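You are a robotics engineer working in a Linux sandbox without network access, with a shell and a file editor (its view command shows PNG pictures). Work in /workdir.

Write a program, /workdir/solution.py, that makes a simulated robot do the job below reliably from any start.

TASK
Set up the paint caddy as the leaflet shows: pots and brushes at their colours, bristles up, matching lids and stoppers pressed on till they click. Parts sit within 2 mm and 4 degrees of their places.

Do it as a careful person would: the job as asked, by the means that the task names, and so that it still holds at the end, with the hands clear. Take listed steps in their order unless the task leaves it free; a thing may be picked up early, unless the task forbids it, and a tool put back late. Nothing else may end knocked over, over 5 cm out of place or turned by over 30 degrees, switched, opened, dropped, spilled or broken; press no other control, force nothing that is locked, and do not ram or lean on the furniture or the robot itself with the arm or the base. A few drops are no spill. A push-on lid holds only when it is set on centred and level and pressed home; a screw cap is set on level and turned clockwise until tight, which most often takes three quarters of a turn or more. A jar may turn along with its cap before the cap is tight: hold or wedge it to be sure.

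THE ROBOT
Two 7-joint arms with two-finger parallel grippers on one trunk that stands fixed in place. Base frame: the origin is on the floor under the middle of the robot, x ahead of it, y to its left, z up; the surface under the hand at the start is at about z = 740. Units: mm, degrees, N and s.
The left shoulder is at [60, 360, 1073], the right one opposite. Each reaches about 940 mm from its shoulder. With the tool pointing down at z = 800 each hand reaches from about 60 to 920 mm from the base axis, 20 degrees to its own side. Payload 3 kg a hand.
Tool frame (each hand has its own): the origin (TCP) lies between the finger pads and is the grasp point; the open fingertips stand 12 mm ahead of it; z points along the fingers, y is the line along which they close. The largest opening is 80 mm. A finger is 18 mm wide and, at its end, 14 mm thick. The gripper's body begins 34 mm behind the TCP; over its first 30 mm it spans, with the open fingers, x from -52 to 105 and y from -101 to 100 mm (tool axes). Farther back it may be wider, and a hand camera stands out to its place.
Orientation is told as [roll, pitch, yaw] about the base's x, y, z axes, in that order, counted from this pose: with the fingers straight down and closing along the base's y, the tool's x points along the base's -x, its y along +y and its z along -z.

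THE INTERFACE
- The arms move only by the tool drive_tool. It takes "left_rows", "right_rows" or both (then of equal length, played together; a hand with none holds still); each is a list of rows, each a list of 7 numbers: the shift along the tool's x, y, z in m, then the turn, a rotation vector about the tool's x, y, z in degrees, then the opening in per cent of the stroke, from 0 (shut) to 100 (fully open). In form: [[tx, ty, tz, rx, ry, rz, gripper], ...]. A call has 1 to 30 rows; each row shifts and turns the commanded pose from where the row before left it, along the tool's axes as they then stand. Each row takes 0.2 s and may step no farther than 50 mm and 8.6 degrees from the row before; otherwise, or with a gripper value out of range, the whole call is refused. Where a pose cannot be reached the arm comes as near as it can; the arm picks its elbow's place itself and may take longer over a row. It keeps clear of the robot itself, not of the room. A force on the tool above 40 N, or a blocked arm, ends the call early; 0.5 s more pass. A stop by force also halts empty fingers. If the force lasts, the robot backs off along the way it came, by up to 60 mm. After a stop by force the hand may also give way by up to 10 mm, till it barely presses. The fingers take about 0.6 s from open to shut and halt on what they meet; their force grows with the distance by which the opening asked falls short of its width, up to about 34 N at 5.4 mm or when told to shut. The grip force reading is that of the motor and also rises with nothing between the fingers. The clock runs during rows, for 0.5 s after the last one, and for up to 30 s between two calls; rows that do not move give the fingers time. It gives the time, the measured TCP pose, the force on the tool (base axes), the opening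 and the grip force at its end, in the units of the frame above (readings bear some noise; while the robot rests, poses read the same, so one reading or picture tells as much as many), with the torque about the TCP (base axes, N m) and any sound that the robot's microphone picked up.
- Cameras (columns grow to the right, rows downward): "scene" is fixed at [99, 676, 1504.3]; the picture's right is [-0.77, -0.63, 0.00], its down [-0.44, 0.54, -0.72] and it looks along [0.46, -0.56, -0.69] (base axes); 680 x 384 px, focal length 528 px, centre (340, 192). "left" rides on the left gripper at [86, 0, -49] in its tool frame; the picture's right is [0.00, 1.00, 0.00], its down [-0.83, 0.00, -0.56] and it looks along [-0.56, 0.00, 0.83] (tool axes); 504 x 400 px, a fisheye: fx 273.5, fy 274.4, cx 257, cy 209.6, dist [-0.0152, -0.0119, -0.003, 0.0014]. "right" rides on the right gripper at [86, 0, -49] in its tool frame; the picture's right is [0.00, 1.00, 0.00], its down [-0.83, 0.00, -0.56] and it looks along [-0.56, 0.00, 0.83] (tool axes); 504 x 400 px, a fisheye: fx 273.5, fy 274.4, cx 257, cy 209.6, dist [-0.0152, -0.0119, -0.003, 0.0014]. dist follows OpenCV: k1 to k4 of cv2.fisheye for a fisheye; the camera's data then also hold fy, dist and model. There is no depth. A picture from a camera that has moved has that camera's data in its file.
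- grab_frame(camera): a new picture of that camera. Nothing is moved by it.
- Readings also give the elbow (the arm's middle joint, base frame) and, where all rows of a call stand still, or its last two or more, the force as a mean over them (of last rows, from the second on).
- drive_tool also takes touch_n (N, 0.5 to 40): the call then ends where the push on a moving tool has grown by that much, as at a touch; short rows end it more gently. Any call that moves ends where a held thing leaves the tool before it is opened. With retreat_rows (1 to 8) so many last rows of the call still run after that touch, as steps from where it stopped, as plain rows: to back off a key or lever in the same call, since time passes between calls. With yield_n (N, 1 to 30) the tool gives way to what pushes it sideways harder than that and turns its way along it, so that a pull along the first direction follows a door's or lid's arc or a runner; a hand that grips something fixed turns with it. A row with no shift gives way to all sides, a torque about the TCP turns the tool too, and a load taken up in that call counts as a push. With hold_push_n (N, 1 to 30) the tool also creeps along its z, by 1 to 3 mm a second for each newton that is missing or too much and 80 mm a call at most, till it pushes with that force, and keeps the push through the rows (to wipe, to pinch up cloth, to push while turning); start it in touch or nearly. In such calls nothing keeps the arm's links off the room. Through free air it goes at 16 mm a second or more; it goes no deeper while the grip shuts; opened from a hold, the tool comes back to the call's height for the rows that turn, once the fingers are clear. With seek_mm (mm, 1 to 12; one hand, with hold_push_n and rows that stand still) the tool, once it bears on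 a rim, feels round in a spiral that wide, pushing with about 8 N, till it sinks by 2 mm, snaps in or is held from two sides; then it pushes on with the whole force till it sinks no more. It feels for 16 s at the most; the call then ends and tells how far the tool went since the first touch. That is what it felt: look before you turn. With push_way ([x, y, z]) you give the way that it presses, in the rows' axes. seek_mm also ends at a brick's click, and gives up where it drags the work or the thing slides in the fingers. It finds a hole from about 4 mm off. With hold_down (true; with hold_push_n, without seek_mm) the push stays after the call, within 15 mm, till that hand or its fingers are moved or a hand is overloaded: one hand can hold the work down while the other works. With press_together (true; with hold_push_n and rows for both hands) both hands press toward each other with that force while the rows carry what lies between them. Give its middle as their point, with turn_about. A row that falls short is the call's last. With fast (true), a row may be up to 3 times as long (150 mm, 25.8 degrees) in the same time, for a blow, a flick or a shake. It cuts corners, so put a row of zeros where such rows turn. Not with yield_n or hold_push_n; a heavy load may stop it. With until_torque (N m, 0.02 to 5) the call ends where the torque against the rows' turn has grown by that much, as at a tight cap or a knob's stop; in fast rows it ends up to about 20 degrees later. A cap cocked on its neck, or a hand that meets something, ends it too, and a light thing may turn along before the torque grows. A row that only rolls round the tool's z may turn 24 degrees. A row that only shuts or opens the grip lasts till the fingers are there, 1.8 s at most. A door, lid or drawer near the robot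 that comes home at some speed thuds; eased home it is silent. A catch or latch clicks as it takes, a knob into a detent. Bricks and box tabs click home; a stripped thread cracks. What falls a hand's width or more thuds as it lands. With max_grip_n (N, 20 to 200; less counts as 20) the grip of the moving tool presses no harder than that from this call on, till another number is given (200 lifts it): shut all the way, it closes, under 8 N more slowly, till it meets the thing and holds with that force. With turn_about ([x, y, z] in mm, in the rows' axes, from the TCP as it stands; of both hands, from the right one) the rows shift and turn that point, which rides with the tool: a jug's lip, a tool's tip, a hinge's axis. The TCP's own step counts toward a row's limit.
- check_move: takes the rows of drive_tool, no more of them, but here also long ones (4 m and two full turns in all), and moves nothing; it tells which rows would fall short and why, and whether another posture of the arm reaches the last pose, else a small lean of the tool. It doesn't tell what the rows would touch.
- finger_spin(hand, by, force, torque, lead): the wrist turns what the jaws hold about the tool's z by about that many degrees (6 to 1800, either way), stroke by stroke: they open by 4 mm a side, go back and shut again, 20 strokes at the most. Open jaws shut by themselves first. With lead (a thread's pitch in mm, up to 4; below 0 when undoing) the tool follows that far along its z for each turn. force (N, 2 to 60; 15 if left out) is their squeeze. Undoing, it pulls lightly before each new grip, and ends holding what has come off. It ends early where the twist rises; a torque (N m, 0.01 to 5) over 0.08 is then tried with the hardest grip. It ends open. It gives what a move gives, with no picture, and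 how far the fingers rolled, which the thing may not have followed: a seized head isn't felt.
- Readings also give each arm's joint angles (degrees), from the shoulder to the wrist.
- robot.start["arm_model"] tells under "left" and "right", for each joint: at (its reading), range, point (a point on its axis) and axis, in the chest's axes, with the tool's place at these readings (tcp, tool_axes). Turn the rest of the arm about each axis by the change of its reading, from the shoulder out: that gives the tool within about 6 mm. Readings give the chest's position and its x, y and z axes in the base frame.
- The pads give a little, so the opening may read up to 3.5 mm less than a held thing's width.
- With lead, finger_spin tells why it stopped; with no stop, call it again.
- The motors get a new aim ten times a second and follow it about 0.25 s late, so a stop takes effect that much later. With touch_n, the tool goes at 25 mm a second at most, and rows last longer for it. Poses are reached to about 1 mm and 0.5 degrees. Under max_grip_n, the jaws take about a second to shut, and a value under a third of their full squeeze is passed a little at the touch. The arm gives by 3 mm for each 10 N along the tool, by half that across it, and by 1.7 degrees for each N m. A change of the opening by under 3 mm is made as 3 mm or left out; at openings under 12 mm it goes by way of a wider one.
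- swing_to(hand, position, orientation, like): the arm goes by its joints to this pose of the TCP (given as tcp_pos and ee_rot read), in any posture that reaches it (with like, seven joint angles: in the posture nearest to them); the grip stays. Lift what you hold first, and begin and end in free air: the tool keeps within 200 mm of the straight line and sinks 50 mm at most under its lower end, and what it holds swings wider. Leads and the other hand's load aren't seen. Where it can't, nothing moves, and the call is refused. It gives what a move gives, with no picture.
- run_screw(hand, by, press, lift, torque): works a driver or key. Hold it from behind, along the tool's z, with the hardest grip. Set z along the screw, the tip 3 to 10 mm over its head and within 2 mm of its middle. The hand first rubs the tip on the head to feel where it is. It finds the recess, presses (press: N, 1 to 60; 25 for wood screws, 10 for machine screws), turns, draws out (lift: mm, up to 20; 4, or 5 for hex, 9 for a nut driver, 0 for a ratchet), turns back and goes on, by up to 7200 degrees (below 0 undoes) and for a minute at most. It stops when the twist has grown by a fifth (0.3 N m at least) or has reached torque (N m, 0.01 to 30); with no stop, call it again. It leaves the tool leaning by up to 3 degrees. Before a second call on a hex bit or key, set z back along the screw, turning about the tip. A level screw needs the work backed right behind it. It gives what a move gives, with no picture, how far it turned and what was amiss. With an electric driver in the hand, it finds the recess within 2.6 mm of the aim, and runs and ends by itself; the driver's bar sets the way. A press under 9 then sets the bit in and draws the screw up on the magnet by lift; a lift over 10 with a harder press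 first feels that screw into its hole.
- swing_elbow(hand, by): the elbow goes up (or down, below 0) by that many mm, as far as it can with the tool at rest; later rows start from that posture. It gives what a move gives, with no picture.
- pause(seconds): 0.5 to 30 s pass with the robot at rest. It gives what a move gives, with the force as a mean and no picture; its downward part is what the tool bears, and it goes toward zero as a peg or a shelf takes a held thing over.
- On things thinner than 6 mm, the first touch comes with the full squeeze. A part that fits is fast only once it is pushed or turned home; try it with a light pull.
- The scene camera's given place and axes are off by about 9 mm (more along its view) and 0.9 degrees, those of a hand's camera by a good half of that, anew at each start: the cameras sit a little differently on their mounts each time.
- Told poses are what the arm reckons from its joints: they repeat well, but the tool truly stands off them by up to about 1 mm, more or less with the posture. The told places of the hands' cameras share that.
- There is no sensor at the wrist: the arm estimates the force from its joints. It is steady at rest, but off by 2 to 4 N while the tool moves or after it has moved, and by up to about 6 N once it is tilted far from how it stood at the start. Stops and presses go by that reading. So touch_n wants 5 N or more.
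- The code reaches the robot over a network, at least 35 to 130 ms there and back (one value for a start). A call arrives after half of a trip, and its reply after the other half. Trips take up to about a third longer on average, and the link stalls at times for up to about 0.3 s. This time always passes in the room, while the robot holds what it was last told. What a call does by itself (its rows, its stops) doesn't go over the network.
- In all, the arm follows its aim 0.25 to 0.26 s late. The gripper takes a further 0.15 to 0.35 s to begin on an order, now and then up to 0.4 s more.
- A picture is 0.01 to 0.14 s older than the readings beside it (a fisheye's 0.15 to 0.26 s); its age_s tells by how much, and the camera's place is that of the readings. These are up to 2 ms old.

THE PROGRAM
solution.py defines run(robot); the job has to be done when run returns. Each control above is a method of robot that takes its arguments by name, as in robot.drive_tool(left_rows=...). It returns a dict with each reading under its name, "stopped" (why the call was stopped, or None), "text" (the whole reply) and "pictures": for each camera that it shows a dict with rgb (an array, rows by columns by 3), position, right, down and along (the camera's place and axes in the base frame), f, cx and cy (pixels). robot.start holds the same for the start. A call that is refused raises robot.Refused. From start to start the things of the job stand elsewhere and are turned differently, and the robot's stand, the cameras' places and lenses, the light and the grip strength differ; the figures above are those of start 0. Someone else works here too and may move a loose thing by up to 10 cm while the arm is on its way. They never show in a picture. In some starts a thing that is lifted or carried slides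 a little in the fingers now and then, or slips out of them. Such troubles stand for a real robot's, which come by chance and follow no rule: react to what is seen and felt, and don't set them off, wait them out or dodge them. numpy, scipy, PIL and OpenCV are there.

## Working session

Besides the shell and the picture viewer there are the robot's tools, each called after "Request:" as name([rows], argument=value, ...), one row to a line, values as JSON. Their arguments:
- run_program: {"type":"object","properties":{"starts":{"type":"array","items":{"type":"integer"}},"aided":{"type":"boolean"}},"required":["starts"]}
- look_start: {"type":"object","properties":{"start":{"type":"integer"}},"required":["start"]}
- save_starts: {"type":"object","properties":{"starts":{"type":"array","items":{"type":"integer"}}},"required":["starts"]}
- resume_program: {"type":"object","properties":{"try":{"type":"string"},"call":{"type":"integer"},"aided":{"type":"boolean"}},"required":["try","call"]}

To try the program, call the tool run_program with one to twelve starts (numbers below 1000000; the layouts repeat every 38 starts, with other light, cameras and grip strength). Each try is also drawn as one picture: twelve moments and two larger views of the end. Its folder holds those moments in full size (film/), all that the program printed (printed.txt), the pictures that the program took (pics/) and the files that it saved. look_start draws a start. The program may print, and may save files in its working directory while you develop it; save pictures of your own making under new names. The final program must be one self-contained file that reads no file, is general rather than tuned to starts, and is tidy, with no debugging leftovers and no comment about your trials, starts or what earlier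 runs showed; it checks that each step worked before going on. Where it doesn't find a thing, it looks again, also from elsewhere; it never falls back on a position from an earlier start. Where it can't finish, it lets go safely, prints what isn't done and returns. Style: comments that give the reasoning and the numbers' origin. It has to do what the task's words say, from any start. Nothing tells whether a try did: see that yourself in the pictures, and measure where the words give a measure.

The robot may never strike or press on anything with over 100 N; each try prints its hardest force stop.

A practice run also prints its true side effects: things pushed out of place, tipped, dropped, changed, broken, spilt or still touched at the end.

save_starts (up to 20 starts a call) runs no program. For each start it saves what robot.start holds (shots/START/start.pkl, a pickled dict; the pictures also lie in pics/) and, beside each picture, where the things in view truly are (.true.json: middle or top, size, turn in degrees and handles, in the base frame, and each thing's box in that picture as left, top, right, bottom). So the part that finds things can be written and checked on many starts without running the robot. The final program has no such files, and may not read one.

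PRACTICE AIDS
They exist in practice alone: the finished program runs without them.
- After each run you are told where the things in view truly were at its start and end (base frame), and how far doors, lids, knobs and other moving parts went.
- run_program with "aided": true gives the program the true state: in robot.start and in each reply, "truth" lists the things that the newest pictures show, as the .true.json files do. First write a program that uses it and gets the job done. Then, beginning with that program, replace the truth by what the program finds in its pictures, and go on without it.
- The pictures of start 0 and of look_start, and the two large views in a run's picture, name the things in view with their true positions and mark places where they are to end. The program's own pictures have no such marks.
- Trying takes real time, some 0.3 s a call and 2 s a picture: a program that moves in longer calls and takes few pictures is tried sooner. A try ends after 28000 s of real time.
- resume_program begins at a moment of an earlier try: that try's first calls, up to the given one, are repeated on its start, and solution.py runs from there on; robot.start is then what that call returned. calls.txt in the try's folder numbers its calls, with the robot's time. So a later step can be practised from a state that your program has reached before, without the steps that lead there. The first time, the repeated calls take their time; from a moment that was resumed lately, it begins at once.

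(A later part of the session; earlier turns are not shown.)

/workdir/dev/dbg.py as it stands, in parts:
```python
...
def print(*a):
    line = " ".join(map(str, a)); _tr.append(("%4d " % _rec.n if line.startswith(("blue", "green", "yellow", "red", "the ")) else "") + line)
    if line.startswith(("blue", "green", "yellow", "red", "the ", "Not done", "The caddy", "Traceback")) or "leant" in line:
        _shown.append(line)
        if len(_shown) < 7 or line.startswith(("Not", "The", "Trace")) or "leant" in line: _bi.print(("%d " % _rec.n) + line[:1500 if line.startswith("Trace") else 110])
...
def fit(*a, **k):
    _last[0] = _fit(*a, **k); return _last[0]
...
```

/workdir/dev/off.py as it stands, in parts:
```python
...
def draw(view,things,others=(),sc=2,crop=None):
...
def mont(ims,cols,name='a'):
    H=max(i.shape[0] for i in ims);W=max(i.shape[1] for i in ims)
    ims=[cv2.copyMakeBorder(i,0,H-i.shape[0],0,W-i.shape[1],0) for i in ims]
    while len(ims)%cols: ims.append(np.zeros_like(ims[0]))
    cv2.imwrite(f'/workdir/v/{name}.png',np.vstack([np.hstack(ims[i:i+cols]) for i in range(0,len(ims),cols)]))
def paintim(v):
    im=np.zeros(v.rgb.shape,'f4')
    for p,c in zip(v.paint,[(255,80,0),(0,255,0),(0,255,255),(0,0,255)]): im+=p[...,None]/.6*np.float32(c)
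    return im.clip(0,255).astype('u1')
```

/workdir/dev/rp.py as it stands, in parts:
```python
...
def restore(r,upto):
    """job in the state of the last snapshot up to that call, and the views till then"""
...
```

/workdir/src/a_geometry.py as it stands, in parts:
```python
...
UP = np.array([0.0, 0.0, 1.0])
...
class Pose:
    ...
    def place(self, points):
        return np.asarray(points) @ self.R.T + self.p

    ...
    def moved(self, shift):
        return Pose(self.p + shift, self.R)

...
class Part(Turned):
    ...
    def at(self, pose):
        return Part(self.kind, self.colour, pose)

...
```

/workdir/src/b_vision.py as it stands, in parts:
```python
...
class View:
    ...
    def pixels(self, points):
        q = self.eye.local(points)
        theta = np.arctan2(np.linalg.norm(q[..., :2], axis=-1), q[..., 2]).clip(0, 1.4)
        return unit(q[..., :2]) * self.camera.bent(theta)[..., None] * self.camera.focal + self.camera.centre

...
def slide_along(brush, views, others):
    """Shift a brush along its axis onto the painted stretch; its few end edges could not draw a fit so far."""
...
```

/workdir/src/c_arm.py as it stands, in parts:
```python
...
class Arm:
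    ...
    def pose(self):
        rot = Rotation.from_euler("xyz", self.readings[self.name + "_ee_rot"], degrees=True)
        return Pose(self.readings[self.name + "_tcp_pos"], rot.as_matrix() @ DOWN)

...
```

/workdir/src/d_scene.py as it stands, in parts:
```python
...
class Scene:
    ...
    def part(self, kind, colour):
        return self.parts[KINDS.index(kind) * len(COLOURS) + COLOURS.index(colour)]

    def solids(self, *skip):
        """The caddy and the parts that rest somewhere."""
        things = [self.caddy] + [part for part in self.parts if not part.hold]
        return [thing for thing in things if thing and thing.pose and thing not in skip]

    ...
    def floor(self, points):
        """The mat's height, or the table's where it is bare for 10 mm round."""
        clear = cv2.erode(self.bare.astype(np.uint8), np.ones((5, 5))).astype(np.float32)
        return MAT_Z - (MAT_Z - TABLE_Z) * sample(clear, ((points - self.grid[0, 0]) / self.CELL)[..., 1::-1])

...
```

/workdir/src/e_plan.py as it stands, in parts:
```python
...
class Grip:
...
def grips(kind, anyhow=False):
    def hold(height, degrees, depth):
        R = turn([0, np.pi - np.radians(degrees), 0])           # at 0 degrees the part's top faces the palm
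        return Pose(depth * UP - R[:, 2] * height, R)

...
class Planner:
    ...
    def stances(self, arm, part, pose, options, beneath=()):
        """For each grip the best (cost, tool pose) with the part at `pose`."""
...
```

```bash
cd /workdir; cat src/b_vision.py; cat dev/dbg.py dev/rp.py
```

```text
# ------------------------------------------------------------------------------------------------ vision

def sample(image, uv):
    uv = np.asarray(uv, np.float32)
    flat = uv.reshape(-1, 2)
    rows = -(-len(flat) // 1000)                    # cv2.remap wants a map of modest width
    grid = np.resize(flat, (rows, 1000, 2))
    out = cv2.remap(image, grid, None, cv2.INTER_LINEAR, borderMode=cv2.BORDER_CONSTANT)
    return out.reshape(rows * 1000, -1)[:len(flat)].reshape(uv.shape[:-1] + image.shape[2:])


class Camera:
    """A hand's fisheye camera: its mount, colour balance and the ray of each pixel."""

    def __init__(self, picture):
        self.mount = CAMERA_MOUNT
        self.focal = np.array([picture["f"], picture["fy"]])
        self.centre = np.array([picture["cx"], picture["cy"]])
        self.dist = np.array(picture["dist"])
        rows, columns = picture["rgb"].shape[:2]
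        d = (np.stack(np.meshgrid(np.arange(columns), np.arange(rows)), -1) - self.centre) / self.focal
        angles = np.linspace(0, 1.4, 500)
        theta = np.interp(np.linalg.norm(d, axis=-1), self.bent(angles), angles)[..., None]
        self.rays = np.concatenate([unit(d) * np.sin(theta), np.cos(theta)], -1)
        # The lens leaves the corners black, and the picture's border is no edge of a thing.
        lit = (picture["rgb"].max(-1) > 12) | (theta[..., 0] < 0.85)
        self.usable = cv2.erode(np.pad(lit, 1).astype(np.uint8), np.ones((11, 11)))[1:-1, 1:-1].astype(np.float32)
        self.balance = self.white_balance(picture["rgb"])

    def bent(self, theta):
        return theta * (1 + sum(k * theta ** (2 * i + 2) for i, k in enumerate(self.dist)))

    @staticmethod
    def white_balance(rgb):
        """Gains that give the lit table its mean colour over many cameras (red and blue 0.81 of green)."""
        r, g, b = np.moveaxis(cv2.blur(rgb.astype(np.float32), (5, 5)), -1, 0)
        table = (g > 40) & (r > 0.6 * g) & (r < 0.93 * g) & (b > 0.6 * g) & (b < 0.95 * g)
        if table.mean() < 0.03:
            return np.ones(3, np.float32)
        table &= g >= np.median(g[table])
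        return np.float32([0.81 / np.median(r[table] / g[table]), 1, 0.81 / np.median(b[table] / g[table])])


class View:
    """One picture, with the hand's pose at that time and what may hide things: the robot and what it carries."""

    def __init__(self, camera, rgb, tool, robot_solids, carried=()):
        self.camera, self.tool, self.robot_solids, self.carried = camera, tool, robot_solids, list(carried)
        self.rgb = cv2.GaussianBlur(rgb.astype(np.float32) * camera.balance, (0, 0), 0.7)
        r, g, b = np.moveaxis(cv2.GaussianBlur(self.rgb, (0, 0), 0.7), -1, 0)
        # How much each pixel looks like each paint: about 0.6 on the paint, 0.3 under glare, and 0 on the
        # grey mat, the pale green table and the wood. The 10 keeps the grain of dark pixels down.
        self.paint = [np.clip(x, 0, 0.6).astype(np.float32) for x in (
            np.minimum(b - r, 3 * (b - g)) / (b + 10) - 0.15,
            1.4 * (np.minimum(g - r, 2 * (g - b)) / (g + 10) - 0.26),
            1.4 * (g - b - np.maximum(1.3 * (r - g), 3 * (g - r))) / (r + 10),
            (r - g - np.abs(g - b)) / (r + 10))]

    @property
    def eye(self):
        return self.tool @ self.camera.mount

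    def pixels(self, points):
        q = self.eye.local(points)
        theta = np.arctan2(np.linalg.norm(q[..., :2], axis=-1), q[..., 2]).clip(0, 1.4)
        return unit(q[..., :2]) * self.camera.bent(theta)[..., None] * self.camera.focal + self.camera.centre

    def sees(self, points, solids=()):
        """Which points lie in the picture with neither the robot nor one of these solids before them."""
        eye = self.eye.p
        rays, far = unit(points - eye), np.linalg.norm(points - eye, axis=-1)
        seen = sample(self.camera.usable, self.pixels(points)) > 0.9
        # A finger hides even what lies just before it, as its dark pad gives no clean edge.
        hiding = [(s, 1.5, 3.0) for s in self.robot_solids]
        hiding += [(s, 1.0 if s.colour else 0.0, -2.0) for s in self.carried + list(solids)]
        for solid, grow, slack in hiding:
            way = solid.middle - eye
            near = seen & (way @ way - (rays @ way).clip(0) ** 2 < (solid.extent + 3) ** 2)
            if near.any():
                seen[near] = solid.depth(eye, rays[near], grow) > far[near] + slack
        return seen

    def patches(self, colour, known):
        """For each patch of that paint that no known solid accounts for, the rays to its pixels."""
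        rays = self.camera.rays @ self.eye.R.T
        mask = (self.paint[COLOURS.index(colour)] > 0.2) & (self.camera.usable > 0) & (rays[..., 2] < -0.3)
        for solid in known + self.carried:
            mask[mask] = np.isinf(solid.depth(self.eye.p, rays[mask], 3.0))
        count, labels, stats, _ = cv2.connectedComponentsWithStats(
            cv2.morphologyEx(mask.astype(np.uint8), cv2.MORPH_OPEN, np.ones((3, 3))))
        return [rays[labels == i] for i in range(1, count) if stats[i, cv2.CC_STAT_AREA] >= 40]

    def edges(self, points, normals, paints, span):
        """How far along each normal (mm) the paint ends, whether it was found, and the pixels per mm."""
        start = self.pixels(points)
        way = self.pixels(points + normals) - start
        scale = np.linalg.norm(way, axis=1)
        reach = np.maximum(span * scale, 1.5)
        half = int(min(reach.max(), 40) * 2) + 8
        steps = np.arange(-half, half + 1) * 0.5
        uv = start[:, None] + steps[:, None] * unit(way)[:, None]
        like = np.zeros(uv.shape[:2], np.float32)
        for k in np.unique(paints):
            like[paints == k] = sample(self.paint[k], uv[paints == k])
        means = cv2.blur(like, (5, 1))
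        drop = np.roll(means, 4, 1) - np.roll(means, -4, 1)
        allowed = (np.abs(steps) <= reach[:, None]) & (np.abs(steps) <= (half - 8) * 0.5)
        at = np.where(allowed, drop * (1 - 0.3 * np.abs(steps) / reach[:, None]), -1).argmax(1)
        row = np.arange(len(at))[:, None]
        # The ratio above leans toward the darker side of an edge, so the plain colour step places it.
        window = at[:, None] + np.arange(-7, 8)
        rgb = sample(self.rgb, uv[row, window])
        contrast = rgb[:, :3].mean(1) - rgb[:, -3:].mean(1)
        slope = np.einsum("nsc,nc->ns", rgb[:, :-2] - rgb[:, 2:], unit(contrast))
        weight = (slope - 0.4 * slope.max(1, keepdims=True)).clip(0) + 1e-9
        found = (weight * steps[window[:, 1:-1]]).sum(1) / weight.sum(1)
        good = (drop[row[:, 0], at] > 0.09) & (np.linalg.norm(contrast, axis=1) > 8)
        return found / scale, good, scale


def fit(thing, views, others, spans, spread, frame=None, calibrate=False):
    """Move `thing` till its outline lies on the edges in the views; returns the share of it that does.

    spans: how far (mm) edges are sought, round by round. spread: how far off the first guess may be, three
    shifts (mm) and three turns (degrees) in `frame`, or else in base axes about the thing's middle.
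    With `calibrate` the cameras' mounts are fitted too.
    """
    cameras = list({id(v.camera): v.camera for v in views}.values()) if calibrate else []
    # Each of several views may be off by itself, as the told tool pose is: 0.3 mm and 0.06 degrees.
    wobble = [0.3] * 3 + [np.radians(0.06)] * 3 if len(views) > 1 else [1e-3] * 3 + [1e-6] * 3
    sigma = np.r_[spread[:3], np.radians(spread[3:]), ([8] * 3 + [0.02] * 3) * len(cameras), wobble * len(views)]
    first_view = 6 + 6 * len(cameras)
    total = np.zeros(len(sigma))
    agree = 0.0
    for span in spans:
        pivot, axes = (frame.p, frame.R) if frame else (thing.middle, np.eye(3))
        blocks, offsets, expected = [], [], 0
        for i, view in enumerate(views):
            eye = view.eye
            P, n, paints = thing.outline(eye.p)
            keep = view.sees(P, others) if len(P) else np.zeros(0, bool)
            for other in others + view.carried:         # next to something of its own colour the paint has no edge
                if other.colour:
                    alike = keep & (paints == COLOURS.index(other.colour))
                    keep[alike] = np.isinf(other.depth(eye.p, unit(P[alike] - eye.p), 2.0))
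            if not keep.any():
                continue
            expected += keep.sum()
            offset, good, scale = view.edges(P[keep], n[keep], paints[keep], span)
            P, n, offset, scale = P[keep][good], n[keep][good], offset[good], scale[good]
            J = np.zeros((len(P), len(sigma)))
            J[:, :6] = np.hstack([n @ axes, np.cross(P - pivot, n) @ axes])
            of_camera = -np.hstack([n @ eye.R, np.cross(P - eye.p, n) @ eye.R])
            J[:, first_view + 6 * i:first_view + 6 * i + 6] = of_camera
            if calibrate:
                k = 6 + 6 * cameras.index(view.camera)
                J[:, k:k + 6] = of_camera
            blocks.append(J * scale[:, None])
            offsets.append(offset * scale)
        if sum(map(len, offsets)) < 12:
            return 0.0
        J, offset = np.vstack(blocks) * sigma, np.concatenate(offsets)          # in pixels
        step = np.zeros(len(sigma))
        for width in np.geomspace(max(np.percentile(np.abs(offset), 75), 0.7), 0.7, 8):
            # Neighbouring points err alike, so each counts as if its error were a whole pixel.
            w = 1 / (1 + ((offset - J @ step) / width) ** 2) ** 2 * (0.7 / width) ** 2
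            step = np.linalg.solve((J.T * w) @ J + np.eye(len(sigma)), (J.T * w) @ offset - total)
        agree = np.sum(np.abs(offset - J @ step) < 1.0) / expected
        total[:first_view] += step[:first_view]
        step *= sigma
        thing.pose = thing.pose.nudged(axes @ step[:3], axes @ step[3:6], pivot)
        for k, camera in enumerate(cameras, 1):
            camera.mount = camera.mount @ Pose(step[6 * k:6 * k + 3], turn(step[6 * k + 3:6 * k + 6]))
    return agree


def plan_grid(cell):
    """Points (x, y, 0) that cover all of the table within the arms' reach."""
    x, y = np.meshgrid(np.arange(200, 1050, cell), np.arange(-750, 850, cell), indexing="ij")
    return np.stack([x, y, 0 * x], -1).astype(float)


def search_caddy(view, top_z):
    """The best match (score, pose) of the eight rings in a view, with the caddy's top at about top_z."""
    cell = 3.0
    grid = plan_grid(cell)
    uv = view.pixels(grid + top_z * UP)
    seen = sample(view.camera.usable, uv)
    rho = np.hypot(*np.mgrid[-15:16, -15:16]) * cell
    maps = []
    for (k, colour), spec in itertools.product(enumerate(COLOURS), (POT_HOLE, BRUSH_HOLE)):
        ring, around = (rho > spec[1]) & (rho < spec[2]), (rho > spec[2] + 3) & (rho < spec[2] + 10)
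        kernel = (ring / ring.sum() - around / around.sum()).astype(np.float32)
        response = cv2.filter2D(sample(view.paint[k], uv).clip(0, 0.3) / 0.3 * seen, -1, kernel)
        maps.append((Caddy.hole(colour, spec), cv2.dilate(response, np.ones((3, 3))) * 0.7 + response * 0.3))
    best = (-np.inf, None)
    for yaw in np.radians(np.arange(0, 360, 2.5)):
        R = turn(yaw * UP)
        score = sum(np.roll(m, -np.rint((R @ hole)[:2] / cell).astype(int), (0, 1)) for hole, m in maps) / len(maps)
        at = np.unravel_index(score.argmax(), score.shape)
        if score[at] > best[0]:
            best = (score[at], Pose(grid[at] + top_z * UP, R))
    return best


def search_leaflets(views, nearest):
    """The x of the leaflets' foot: the sloping plane on which their print looks alike in most views."""
    y, up = np.meshgrid(np.arange(-400, 600, 4.0), np.arange(20, 160, 4.0))
    plane = np.stack([up * np.cos(LEAFLET_SLOPE), y, TABLE_Z + up * np.sin(LEAFLET_SLOPE)], -1)
    greys = [np.log(view.rgb.mean(-1) + 20) for view in views]
    feet, scores = np.arange(nearest, 1100, 6.0), []
    for foot in feet:
        prints = []
        for view, grey in zip(views, greys):
            uv = view.pixels(plane + (foot, 0, 0))
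            flat = sample(grey, uv)
            detail = np.tanh(10 * (cv2.GaussianBlur(flat, (0, 0), 0.8) - cv2.GaussianBlur(flat, (0, 0), 3)))
            prints.append(detail * cv2.erode(sample(view.camera.usable, uv), np.ones((9, 9))))
        prints = np.array(prints)
        scores.append(np.sum(prints.sum(0) ** 2) / np.sum(prints ** 2))
    return feet[np.argmax(scores)]


def shadow(eye, rays):
    """The convex outline that these rays draw on the mat's plane, and its area."""
    hull = cv2.convexHull((eye + rays * (MAT_Z - eye[2]) / rays[:, 2:])[:, :2].astype(np.float32))
    return hull, cv2.contourArea(hull)


def guesses(part, view, rays, supports):
    """Poses in which the part, resting on one of the supports, would make this patch: (overlap, pose)."""
    eye = view.eye.p
    patch, area = shadow(eye, rays)
    middle = np.append(cv2.minAreaRect(patch)[0], MAT_Z)
    skin = Turned(part.painted, Pose()).skin(10.0)
    centre = part.painted[-1][3] / 2 * UP
    found = []
    for tilt, support in itertools.product(np.radians(RESTING[part.kind]), supports):
        best = (0.0, None)
        for yaw in np.radians(np.arange(0, 360, 3 if part.kind == "brush" else 20)) if 0 < tilt < np.pi else [0]:
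            R = turn(yaw * UP) @ turn([0, tilt, 0])
            points = (skin - centre) @ R.T
            at = eye + (middle - eye) * (support - points[:, 2].min() - eye[2]) / (MAT_Z - eye[2])
            hull, size = shadow(eye, points + at - eye)
            if not 0.35 < area / size < 2.2:
                break
            common = cv2.intersectConvexConvex(hull, patch)[0]
            best = max(best, (common / (area + size - common), Pose(at - R @ centre, R)), key=lambda b: b[0])
        if best[0] > 0.4:
            found.append(best)
    return found


def slide_along(brush, views, others):
    """Shift a brush along its axis onto the painted stretch; its few end edges could not draw a fit so far."""
    length = brush.painted[-1][3]
    heights = np.arange(-30.0, length + 30)
    line = brush.pose.place(heights[:, None] * UP)
    votes = np.zeros(len(line))
    for view in views:
        fair = view.sees(line, others) & (np.abs(unit(line - view.eye.p) @ brush.pose.z) < np.cos(GRAZING))
        votes += fair * (sample(view.paint[COLOURS.index(brush.colour)], view.pixels(line)).clip(0, 0.3) - 0.15)
    shifts = np.arange(-24.0, 25)
    scores = [votes[(heights > s) & (heights < s + length)].sum() - 0.02 * abs(s) for s in shifts]
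    brush.pose = brush.pose.moved(shifts[np.argmax(scores)] * brush.pose.z)


def bristle_contrast(brush, views, others):
    """How much more tan than its surroundings the place of the bristles is, over the views that show it."""
    line = brush.pose.p + np.linspace(125, 137, 5)[:, None] * brush.pose.z
    values = [0.0]
    for view in views:
        if view.sees(line, others).all():
            aside = 11 * unit(np.cross(brush.pose.z, line[0] - view.eye.p))
            r, _, b = np.moveaxis(sample(view.rgb, view.pixels(np.array([line, line + aside, line - aside]))), -1, 0)
            tan = ((r - b) / (r + 10)).mean(1)
            values.append(tan[0] - tan[1:].mean())
    return np.mean(values)


# ======================= development wrapper (never part of the final file)
import builtins as _bi
_tr = []; _shown = []
def print(*a):
    line = " ".join(map(str, a)); _tr.append(("%4d " % _rec.n if line.startswith(("blue", "green", "yellow", "red", "the ")) else "") + line)
    if line.startswith(("blue", "green", "yellow", "red", "the ", "Not done", "The caddy", "Traceback")) or "leant" in line:
        _shown.append(line)
        if len(_shown) < 7 or line.startswith(("Not", "The", "Trace")) or "leant" in line: _bi.print(("%d " % _rec.n) + line[:1500 if line.startswith("Trace") else 110])
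import pickle as _pk, time as _time, traceback as _tb
np.set_printoptions(suppress=True, precision=1, linewidth=200)
_NAMES = {"pot": "non-spill pot", "lid": "funnel lid", "stopper": "pot stopper", "brush": "chubby brush"}
class _Rec:
    def __init__(s, robot):
        s.r, s.start, s.Refused, s.log, s.truth, s.n, s.clock = robot, robot.start, robot.Refused, [("start", {}, robot.start)], robot.start.get("truth"), 0, 0
    def __getattr__(s, name):
        def call(**k):
            try: r = getattr(s.r, name)(**k)
            except s.Refused as e:
                s.n += 1; s.log.append((name, k, str(e))); raise
            s.n += 1; s.log.append((name, k, r)); s.clock = r.get("clock", s.clock)
            if r.get("truth"): s.truth = r["truth"]
            odd = [l for l in r["text"].split("\n") if name != "grab_frame" and not l.startswith(("clock", "left_", "right_", "chest", "stops so far", "every row")) and "joints allow" not in l and "changed by as much" not in l]
            if odd: print("   [%d %s]" % (s.n, name), " | ".join(odd)[:330])
            return r
        return call
_rec = None
def _true(part, fresh=False):
    if not _rec.truth: return ""
    T = [t for t in _rec.truth if t["name"] == _NAMES[part.kind]]
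    if not T: return "no truth"
    t = min(T, key=lambda t: np.linalg.norm(np.array(t["centre"]) - part.middle))
    return "err %s tilt %.0f/%s" % (part.middle - t["centre"], degrees_between(part.pose.z, UP), t["tilt"])
def _after(cls, name, f):
    orig = getattr(cls, name)
    def g(self, *a, **k):
        t = _time.process_time(); r = orig(self, *a, **k); f(self, r, _time.process_time() - t, *a, **k); return r
    setattr(cls, name, g)
_fit = fit; _last = [0]
def fit(*a, **k):
    _last[0] = _fit(*a, **k); return _last[0]
def _say(*a): print("%4d %5.0fs" % (_rec.n, _rec.clock), *a)
def _sv(job, r, t):
    s = job.scene; _say("survey cpu %.0f" % t, "caddy", s.caddy.pose.p, "tilt %.1f" % degrees_between(s.caddy.pose.z, UP), "leaflet", s.leaflet_x, "rack", len(s.rack))
    for p in s.parts:
        if not p.pose: print("     NOT FOUND", p)
        elif VERBOSE or (p.kind != "brush" and p.pose.z[2] < 0.99) or (p.kind == "brush" and p.pose.z[0] < 0.99): print("    ", p, p.middle, np.round(p.pose.z, 2).tolist(), _true(p))
    cv2.imwrite("bare.png", s.bare.astype("u1") * 255)
VERBOSE = False
_after(Job, "survey", _sv)
_after(Planner, "pick", lambda s, r, t, part, *a, **k: r and _say("PLAN", part, part.middle, r[0].name, r[3], "phi %.0f" % np.degrees(np.arctan2(r[1].hold.z[0], -r[1].hold.z[2])), "lean/yaw", np.degrees(r[0].mark(r[2])[3:]).round(), "cpu %.1f" % t))
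_after(Job, "close_on", lambda s, r, t, arm, part: _say("  grip", arm.name, arm.width, _true(part), "hold", r.p))
_after(Job, "measure_hold", lambda s, r, t, arm, v, n: _say("  hold", len(v), r, arm.load.hold.p, "axis", np.degrees(arm.load.hold.z[:2]), "agree %.2f" % _last[0], _true(arm.load)))
_after(Scene, "track_caddy", lambda s, r, t, v: _say("  caddy", s.caddy.pose.p, "agree %.2f" % r))
_snaps = {}
def _P(p): return None if p is None else (p.p, p.R)
def _snap(job, *a, **k):
    s = job.scene
    _snaps[_rec.n] = dict(mounts={h: _P(a.camera.mount) for h, a in job.arms.items()}, caddy=_P(s.caddy.pose) if s.caddy else None, leaflet=s.leaflet_x, rack=[_P(r.pose) for r in s.rack], bare=np.packbits(s.bare),
        parts=[(_P(p.pose), _P(p.hold), p.home, p.placing) for p in s.parts], loads={h: s.parts.index(a.load) if a.load else None for h, a in job.arms.items()}, openings={h: a.opening for h, a in job.arms.items()})
_after(Job, "look", _snap); _after(Job, "survey", _snap); _after(Job, "holder", _snap)
_run = run
def run(robot):
    global _rec
    _rec = _Rec(robot)
    try: _run(_rec)
    except Exception: print(_tb.format_exc()[-1500:])
    finally:
        _say("END cpu %.0f" % _time.process_time()); _pk.dump(_rec.log, open("log.pk", "wb")); _pk.dump(_snaps, open("snaps.pk", "wb")); open("trace.txt", "w").write("\n".join(_tr) + "\n")
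# replay helpers
import pickle,glob,sys,time,json,os
exec(''.join(open(f).read() for f in sorted(glob.glob('/workdir/src/*.py'))))
_o=open('/workdir/dev/off.py').read(); exec(_o[_o.index('np.set_printoptions'):])
NAMES = {"pot": "non-spill pot", "lid": "funnel lid", "stopper": "pot stopper", "brush": "chubby brush"}
def rundir(r): return glob.glob(f'/workdir/runs/{r}')[0]
def load(r,ncal=12,calibrate=True):
    """job with calibrated cameras, views by call number"""
    log=pickle.load(open(rundir(r)+'/log.pk','rb'))
    class Rb: start=log[0][2]
    job=Job(Rb); rd=job.arms['left'].readings; V={}; TR={}
    first=[job.view(a,Rb.start['pictures'][a.name]) for a in job.arms.values()]
    for n,(name,k,rep) in enumerate(log):
        if name=='grab_frame': V[n]=job.view(job.arms[k['camera']],rep['pictures'][k['camera']]); V[n].truth=rep.get('truth'); V[n].hand=k['camera']; V[n].state=dict(rd)
        elif name!='check_move' and not isinstance(rep,str): rd.update(rep)
    vs=list(V.values())[:ncal]
    if calibrate:
        cad=job.scene.caddy=Caddy(max((search_caddy(v,776) for v in vs[:2]),key=lambda m:m[0])[1])
        for sp in ([10,8,6],[4,3],[2,1.5,1]): fit(cad,vs,[],sp,[20,20,5,3,3,5],calibrate=True)
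    job.first=first
    return job,V,log

def restore(r,upto):
    """job in the state of the last snapshot up to that call, and the views till then"""
    log=pickle.load(open(rundir(r)+'/log.pk','rb')); S=pickle.load(open(rundir(r)+'/snaps.pk','rb'))
    class Rb: start=log[0][2]
    job=Job(Rb); rd=job.readings; s=job.scene; V={}
    P=lambda x: None if x is None else Pose(*x)
    job.first=[job.view(a,Rb.start['pictures'][a.name]) for a in job.arms.values()]
    for n,(name,k,rep) in enumerate(log[:upto+1]):
        if name not in('check_move','grab_frame') and not isinstance(rep,str): rd.update(rep)
        if n in S:
            d=S[n]; s.caddy=Caddy(P(d['caddy'])) if d['caddy'] else None; s.leaflet_x=d['leaflet']; s.rack=[Boxes(RACK,P(x)) for x in d['rack']]
            s.bare=np.unpackbits(d['bare'])[:s.bare.size].reshape(s.bare.shape)>0
            for p,(a,b,c,e) in zip(s.parts,d['parts']): p.pose,p.hold,p.home,p.placing=P(a),P(b),c,e
            for h,a in job.arms.items(): a.camera.mount=P(d['mounts'][h]); a.opening=d['openings'][h]; a.load=None if d['loads'][h] is None else s.parts[d['loads'][h]]
        if name=='grab_frame': V[n]=job.view(job.arms[k['camera']],rep['pictures'][k['camera']]); V[n].truth=rep.get('truth'); V[n].hand=k['camera']
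    return job,V,log
def crops(views,p,others=(),sc=4,size=300):
    return [draw(v,[p],others,sc,size) for v in views]+[cv2.getRectSubPix(draw(v,[],(),sc),(size,size),tuple(map(float,(v.pixels(p.middle)+.5)*sc))) for v in views]
def nearest(V,point,n=5,upto=1e9,since=0): return sorted((k for k in V if since<=k<=upto and V[k].sees(np.array([point],float)).all()),key=lambda k:np.linalg.norm(V[k].eye.p-point))[:n]
```

```bash
cd /workdir; ls runs | tail -12; grep -n "" runs/017_start17/trace.txt | sed -n '1,12p'; echo ...; grep -n "brush" runs/017_start17/trace.txt | head -5; awk '/PLAN .* brush/{f=1} f' runs/017_start17/trace.txt | cut -c1-230 | head -90
```

```text
016_start7
016_start9
017_start10
017_start11
017_start12
017_start13
017_start14
017_start16
017_start17
017_start18
017_start19
017_start5
1:  55    75s survey cpu 11 caddy [580.4 186.4 775. ] tilt 1.8 leaflet 939.0640923769081 rack 4
2:  55    75s PLAN blue pot [704.1 505.2 774.4] left insert phi 0 lean/yaw [  0.   0. -43.] cpu 0.4
3:  67    97s   grip left 51.5 err [ 0.1 -0.3 -0.1] tilt 0/0 hold [-0.3 -0.  49.5]
4:  71   104s   hold 1 True [-0.4  0.  49.1] axis [1.1 0.5] agree 0.84 err [ 0.3 -0.3 -0.1] tilt 1/2
5:  71   104s   caddy [579.9 185.9 775. ] agree 1.00
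6:   touch [-0.1  0.2 -0. ] 0.9049983112529624 False
7:  79   115s   caddy [580. 186. 775.] agree 1.00
8:   seated blue pot True
9:  79   115s PLAN green pot [792.5 500.9 774. ] left insert phi 0 lean/yaw [ -0.  -0. -29.] cpu 0.3
10:  91   132s   grip left 50.7 err [ 0.5  0.3 -0.5] tilt 0/0 hold [ 0.4  0.  48.8]
11:  95   139s   hold 1 True [ 0.6  0.2 47.7] axis [0.3 0.2] agree 0.68 err [ 0.1 -0.1  0.8] tilt 1/2
12:  95   139s   caddy [579.9 186.1 775. ] agree 1.00
...
109: 415   633s PLAN blue brush [835.9 235.2 765.6] left pass phi 105 lean/yaw [   0.  -15. -179.] cpu 1.0
117:   seated blue brush None
118: 466   718s PLAN green brush [838.7 143.2 764.3] left pass phi -90 lean/yaw [-0.  0.  1.] cpu 0.9
126:   seated green brush None
127: 515   790s PLAN yellow brush [833.5  96.8 765. ] left pass phi -90 lean/yaw [-0.  0.  1.] cpu 0.9
 415   633s PLAN blue brush [835.9 235.2 765.6] left pass phi 105 lean/yaw [   0.  -15. -179.] cpu 1.0
 431   662s   grip left 11.4 err [-0.5 -0.   3.4] tilt 87/90 hold [-55.6   0.   -7.7]
 440   679s   hold 2 True [-56.1  -0.2  -4. ] axis [55.5  0.3] agree 0.72 err [ 0.  -0.3  0. ] tilt 52/55
 445   685s   grip right 10.9 err [0.  0.7 0. ] tilt 52/55 hold [ -0.2   0.  115.2]
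 458   707s   hold 2 True [ -2.8   1.  114.2] axis [ 2.8 -0.5] agree 0.96 err [0.3 0.7 1.4] tilt 5/5
 458   707s   caddy [581.3 187.  775.1] agree 0.80
   touch [-0.8  0.1 -0. ] 1.9713552023826288 False
 466   718s   caddy [582.  187.3 775.1] agree 0.94
   seated blue brush None
 466   718s PLAN green brush [838.7 143.2 764.3] left pass phi -90 lean/yaw [-0.  0.  1.] cpu 0.9
 481   743s   grip left 11.7 err [0.7 0.3 0.3] tilt 90/90 hold [58.2  0.   8.3]
 489   754s   hold 2 True [59.5  0.3  7.7] axis [-57.3  -0.1] agree 0.78 err [-0.5  0.5 -0.7] tilt 46/46
 494   760s   grip right 10.7 err [-0.5  0.5 -0.7] tilt 46/45 hold [ -0.3  -0.  114.7]
 507   780s   hold 2 True [ -0.3   0.8 112.8] axis [ 0.  -0.4] agree 0.88 err [-0.4  1.4  0.6] tilt 2/2
 507   780s   caddy [581.1 187.1 775.1] agree 0.88
   touch [ 0.  -0.6  0. ] 1.4781506556307744 False
 515   790s   caddy [581.7 187.2 775.1] agree 0.98
   seated green brush None
 515   790s PLAN yellow brush [833.5  96.8 765. ] left pass phi -90 lean/yaw [-0.  0.  1.] cpu 0.9
 530   814s   grip left 11.4 err [ 0.5 -0.   0.7] tilt 90/90 hold [12.2 -0.   2.4]
 538   825s   hold 2 True [ 2.5  1.2 10.6] axis [-57.3  -0. ] agree 0.47 err [  1.4 -14.   -1. ] tilt 47/45
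 542 yellow brush: the fingers met something on their way
 552   844s   hold 2 True [-9.3  2.5 19. ] axis [-57.2  -0.2] agree 0.56 err [  2.5 -30.1   0.1] tilt 48/44
 561 yellow brush: the jaws did not meet it
 579 yellow brush: no hand has the reach and the room for it
 589 yellow brush: no hand has the reach and the room for it
 590   901s PLAN red brush [837.7 189.1 764.9] left pass phi 90 lean/yaw [   0.   -0. -179.] cpu 0.9
 602   919s   grip left 11.7 err [-0.6  0.3 -0.1] tilt 90/90 hold [-58.1  -0.    7.1]
 611   936s   hold 2 True [-58.9   0.1  10.2] axis [57.2  0.1] agree 0.89 err [-0.3  0.7 -0.4] tilt 35/38
 616   942s   grip right 11.2 err [ 0.7  0.7 -0.4] tilt 35/38 hold [-29.6   0.  113.4]
 629   966s   hold 2 True [-27.8   0.6 112.9] axis [12.2 -0.2] agree 0.99 err [-0.2 -0.6 -0.5] tilt 5/5
 629   966s   caddy [581.1 186.9 775.1] agree 0.84
   touch [-0.2 -0.1 -0. ] -1.1340272018038469 False
 637   978s   caddy [581.7 187.3 775.1] agree 0.96
   seated red brush None
 646 yellow brush: no hand has the reach and the room for it
 656 yellow brush: no hand has the reach and the room for it
 666 yellow brush: no hand has the reach and the room for it
 676 yellow brush: no hand has the reach and the room for it
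 686 yellow brush: no hand has the reach and the room for it
 696 yellow brush: no hand has the reach and the room for it
 706 yellow brush: no hand has the reach and the room for it
 716 yellow brush: no hand has the reach and the room for it
 729  1100s   caddy [581.8 186.9 775.1] agree 0.99
   seated blue pot None
   seated green pot None
   seated yellow pot None
   seated red pot None
   seated blue lid True
   seated green lid True
   seated yellow lid True
   seated red lid True
   seated blue stopper None
   seated green stopper None
   seated yellow stopper None
   seated red stopper None
   seated blue brush True
   seated green brush True
   seated yellow brush False
   seated red brush True
 738 yellow brush: no hand has the reach and the room for it
 748 yellow brush: no hand has the reach and the room for it
 758 yellow brush: no hand has the reach and the room for it
 768 yellow brush: no hand has the reach and the room for it
 778 yellow brush: no hand has the reach and the room for it
 788 yellow brush: no hand has the reach and the room for it
 798 yellow brush: no hand has the reach and the room for it
 808 yellow brush: no hand has the reach and the room for it
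 818 yellow brush: no hand has the reach and the room for it
 828 yellow brush: no hand has the reach and the room for it
 838 yellow brush: no hand has the reach and the room for it
 848 yellow brush: no hand has the reach and the room for it
 861  1273s   caddy [582.1 186.7 775.1] agree 0.97
   seated blue pot None
   seated green pot None
   seated yellow pot None
   seated red pot None
   seated blue lid True
   seated green lid True
   seated yellow lid True
   seated red lid True
   seated blue stopper None
   seated green stopper None
   seated yellow stopper None
   seated red stopper None
   seated blue brush True
   seated green brush True
   seated yellow brush False
   seated red brush True
Not done: yellow brush
```

```bash
cd /workdir/dev; sed -n 1,200p off.py | sed -n '/np.set_printoptions/,$p' | head -60; cat > t20.py <<'E'
from rp import *
job,V,log=restore('017_start17',552)
p=job.scene.part('brush','yellow')
ks=[k for k in V if k>=530]
print(ks,[V[k].hand for k in ks])
ims=[]
for k in ks:
    ims.append(cv2.resize(np.clip(V[k].rgb,0,255).astype('u1'),None,fx=1.4,fy=1.4))
    print(k,[ (t['centre'],t.get('tilt')) for t in V[k].truth if t['name']=='chubby brush' and t['centre'][2]>850])
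im=np.vstack([np.hstack(ims[:2]),np.hstack(ims[2:4])])
cv2.imwrite('/workdir/v/a.png',im[...,::-1])
E
python t20.py
```

```text
np.set_printoptions(suppress=True,precision=2,linewidth=170)
R0=np.diag([-1.,1,-1])
def tp(st,h): return Pose(st[h+'_tcp_pos'],Rotation.from_euler('xyz',st[h+'_ee_rot'],degrees=True).as_matrix()@R0)
def mkview(cam,pic,st,h): return View(cam,pic['rgb'],tp(st,h),[Boxes(finger_boxes(st[k+'_width'])+HAND_BODY,tp(st,k)) for k in HANDS])
def old(cams,f):
    r=pickle.load(open(f,'rb')); h,p=list(r['pictures'].items())[0]; return mkview(cams[h],p,r['state'],h)
def cams_of(i):
    s=pickle.load(open(f'/workdir/shots/{i}/start.pkl','rb')); return {h:Camera(s['pictures'][h]) for h in HANDS},s
def draw(view,things,others=(),sc=2,crop=None):
    im=cv2.resize(np.ascontiguousarray((255*(view.rgb.clip(0,255)/255)**.8)[...,::-1]).astype('u1'),None,fx=sc,fy=sc,interpolation=cv2.INTER_CUBIC)
    for t in things:
        P,n,k=t.outline(view.eye.p)
        if not len(P): continue
        s=view.sees(P,[o for o in others if o is not t]); off,g,scl=view.edges(P,n,k,1.0)
        for u,a,b,o in zip(view.pixels(P),s,g,off*scl):
            cv2.circle(im,tuple(np.rint((u+.5)*sc-.5).astype(int).tolist()),1 if sc>1.5 else 0,(255,255,255) if a and b and abs(o)<1 else (255,0,255) if a else (90,90,0),-1)
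    if crop:
        u=np.rint(view.pixels(things[0].middle)*sc).astype(int); im=cv2.getRectSubPix(im,(crop,crop),(float(u[0]),float(u[1])))
    return im
def mont(ims,cols,name='a'):
    H=max(i.shape[0] for i in ims);W=max(i.shape[1] for i in ims)
    ims=[cv2.copyMakeBorder(i,0,H-i.shape[0],0,W-i.shape[1],0) for i in ims]
    while len(ims)%cols: ims.append(np.zeros_like(ims[0]))
    cv2.imwrite(f'/workdir/v/{name}.png',np.vstack([np.hstack(ims[i:i+cols]) for i in range(0,len(ims),cols)]))
def paintim(v):
    im=np.zeros(v.rgb.shape,'f4')
    for p,c in zip(v.paint,[(255,80,0),(0,255,0),(0,255,255),(0,0,255)]): im+=p[...,None]/.6*np.float32(c)
    return im.clip(0,255).astype('u1')
[537, 538, 551, 552] ['left', 'right', 'left', 'right']
537 [([440.0, -6.0, 1006.0], 45)]
538 [([440.0, -6.0, 1006.0], 45)]
551 [([440.0, 1.0, 1006.0], 44)]
552 [([440.0, 1.0, 1006.0], 44)]
```

View /workdir/v/a.png

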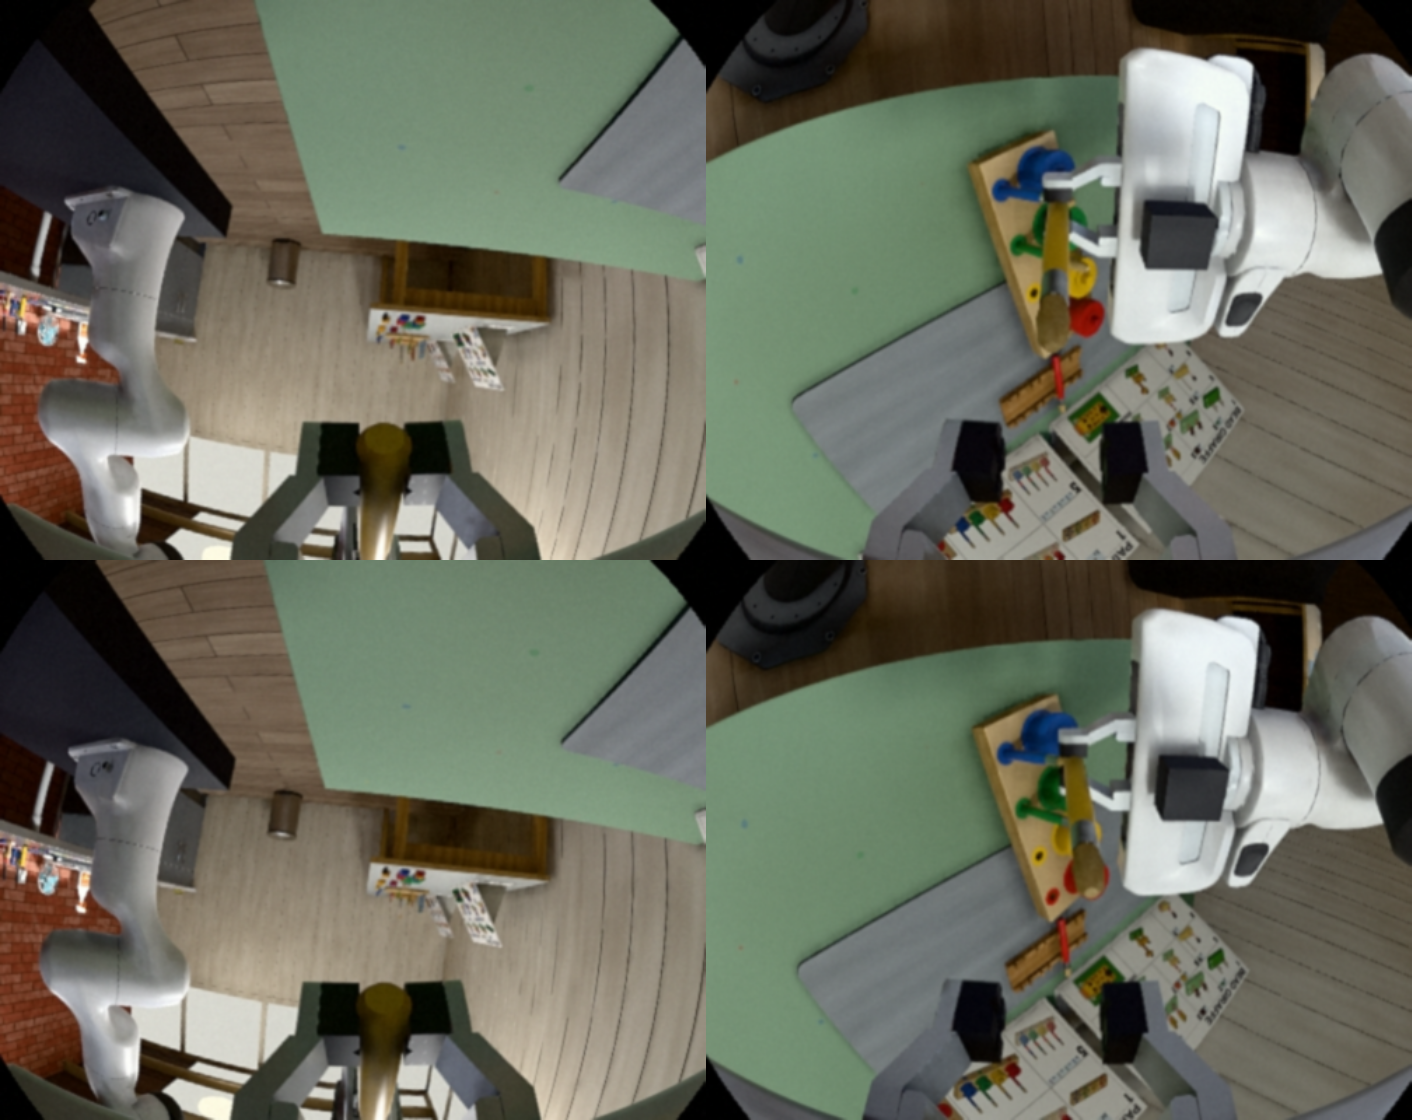

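```bash
cd /workdir/dev; cat > t20.py <<'E'
from rp import *
job,V,log=restore('017_start17',538)
p=job.scene.part('brush','yellow'); arm=job.arms['left']
views=[V[537],V[538]]
for v in views: v.carried=[]
print('hold',p.hold.p,p.hold.z, 'mid',p.middle)
ims=[]
for slid in (0,8,16):
    trial=p.at(p.pose.moved(-slid*UP)); m0=trial.middle
    slide_along(trial,views,job.scene.solids()); m1=trial.middle
    a=fit(trial,views,job.scene.solids(),[7,4,2,1],[2,.5,3,.7,4,.7],arm.pose)
    print(slid,m0,m1,trial.middle,a)
    ims+= [draw(v,[trial],job.scene.solids(),3,420) for v in views[1:]]
trial=p.at(p.pose)
a=fit(trial,views,job.scene.solids(),[7,4,2,1],[2,.5,3,.7,4,.7],arm.pose); print('no slide',trial.middle,a)
ims+= [draw(v,[trial],job.scene.solids(),3,420) for v in views]
u=np.rint(views[1].pixels(p.middle)*3)
ims.append(cv2.getRectSubPix(cv2.resize(paintim(views[1]),None,fx=3,fy=3),(420,420),tuple(map(float,u))))
mont(ims,3)
job,V,log=restore('017_start17',589)
p=job.scene.part('brush','yellow'); print(p.middle,p.pose.z)
s=job.scene
print('floor',s.floor(p.pose.place(np.arange(0,140,10)[:,None]*UP)))
for arm in job.arms.values():
    st=job.planner.stances(arm,p,p.pose,grips('brush',True))
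    print(arm.name,sorted(round(c,1) for c,t in st.values() if t)[:10])
cv2.imwrite('/workdir/v/b.png',cv2.resize(s.bare.astype('u1')*255,None,fx=3,fy=3,interpolation=0))
print([(t['centre'],t['tilt']) for t in V[max(V)].truth if t['name']=='chubby brush'])
E
python t20.py
```

```text
hold [12.2  -0.    2.44] [-1. -0.  0.] mid [ 440.37   -5.56 1005.65]
0 [ 440.37   -5.56 1005.65] [ 439.96   -0.59 1000.74] [ 439.93   -1.96 1000.29] 0.0
8 [440.37  -5.56 997.65] [ 441.8   -22.61 1014.48] [ 441.92  -21.52 1015.71] 0.21052631578947367
16 [440.37  -5.56 989.65] [ 441.56  -19.77 1003.67] [ 441.42  -19.95 1005.01] 0.4722222222222222
no slide [ 440.37   -5.56 1005.65] 0.0
[457.77 -27.28 747.14] [ 1. -0.  0.]
floor [746. 746. 746. 746. 746. 746. 746. 746. 746. 746. 746. 746. 746. 746.]
left []
right []
[([838.0, 189.0, 764.0], 90), ([458.0, -28.0, 747.0], 90), ([549.0, 138.0, 820.0], 2), ([474.0, 125.0, 817.0], 2)]
```

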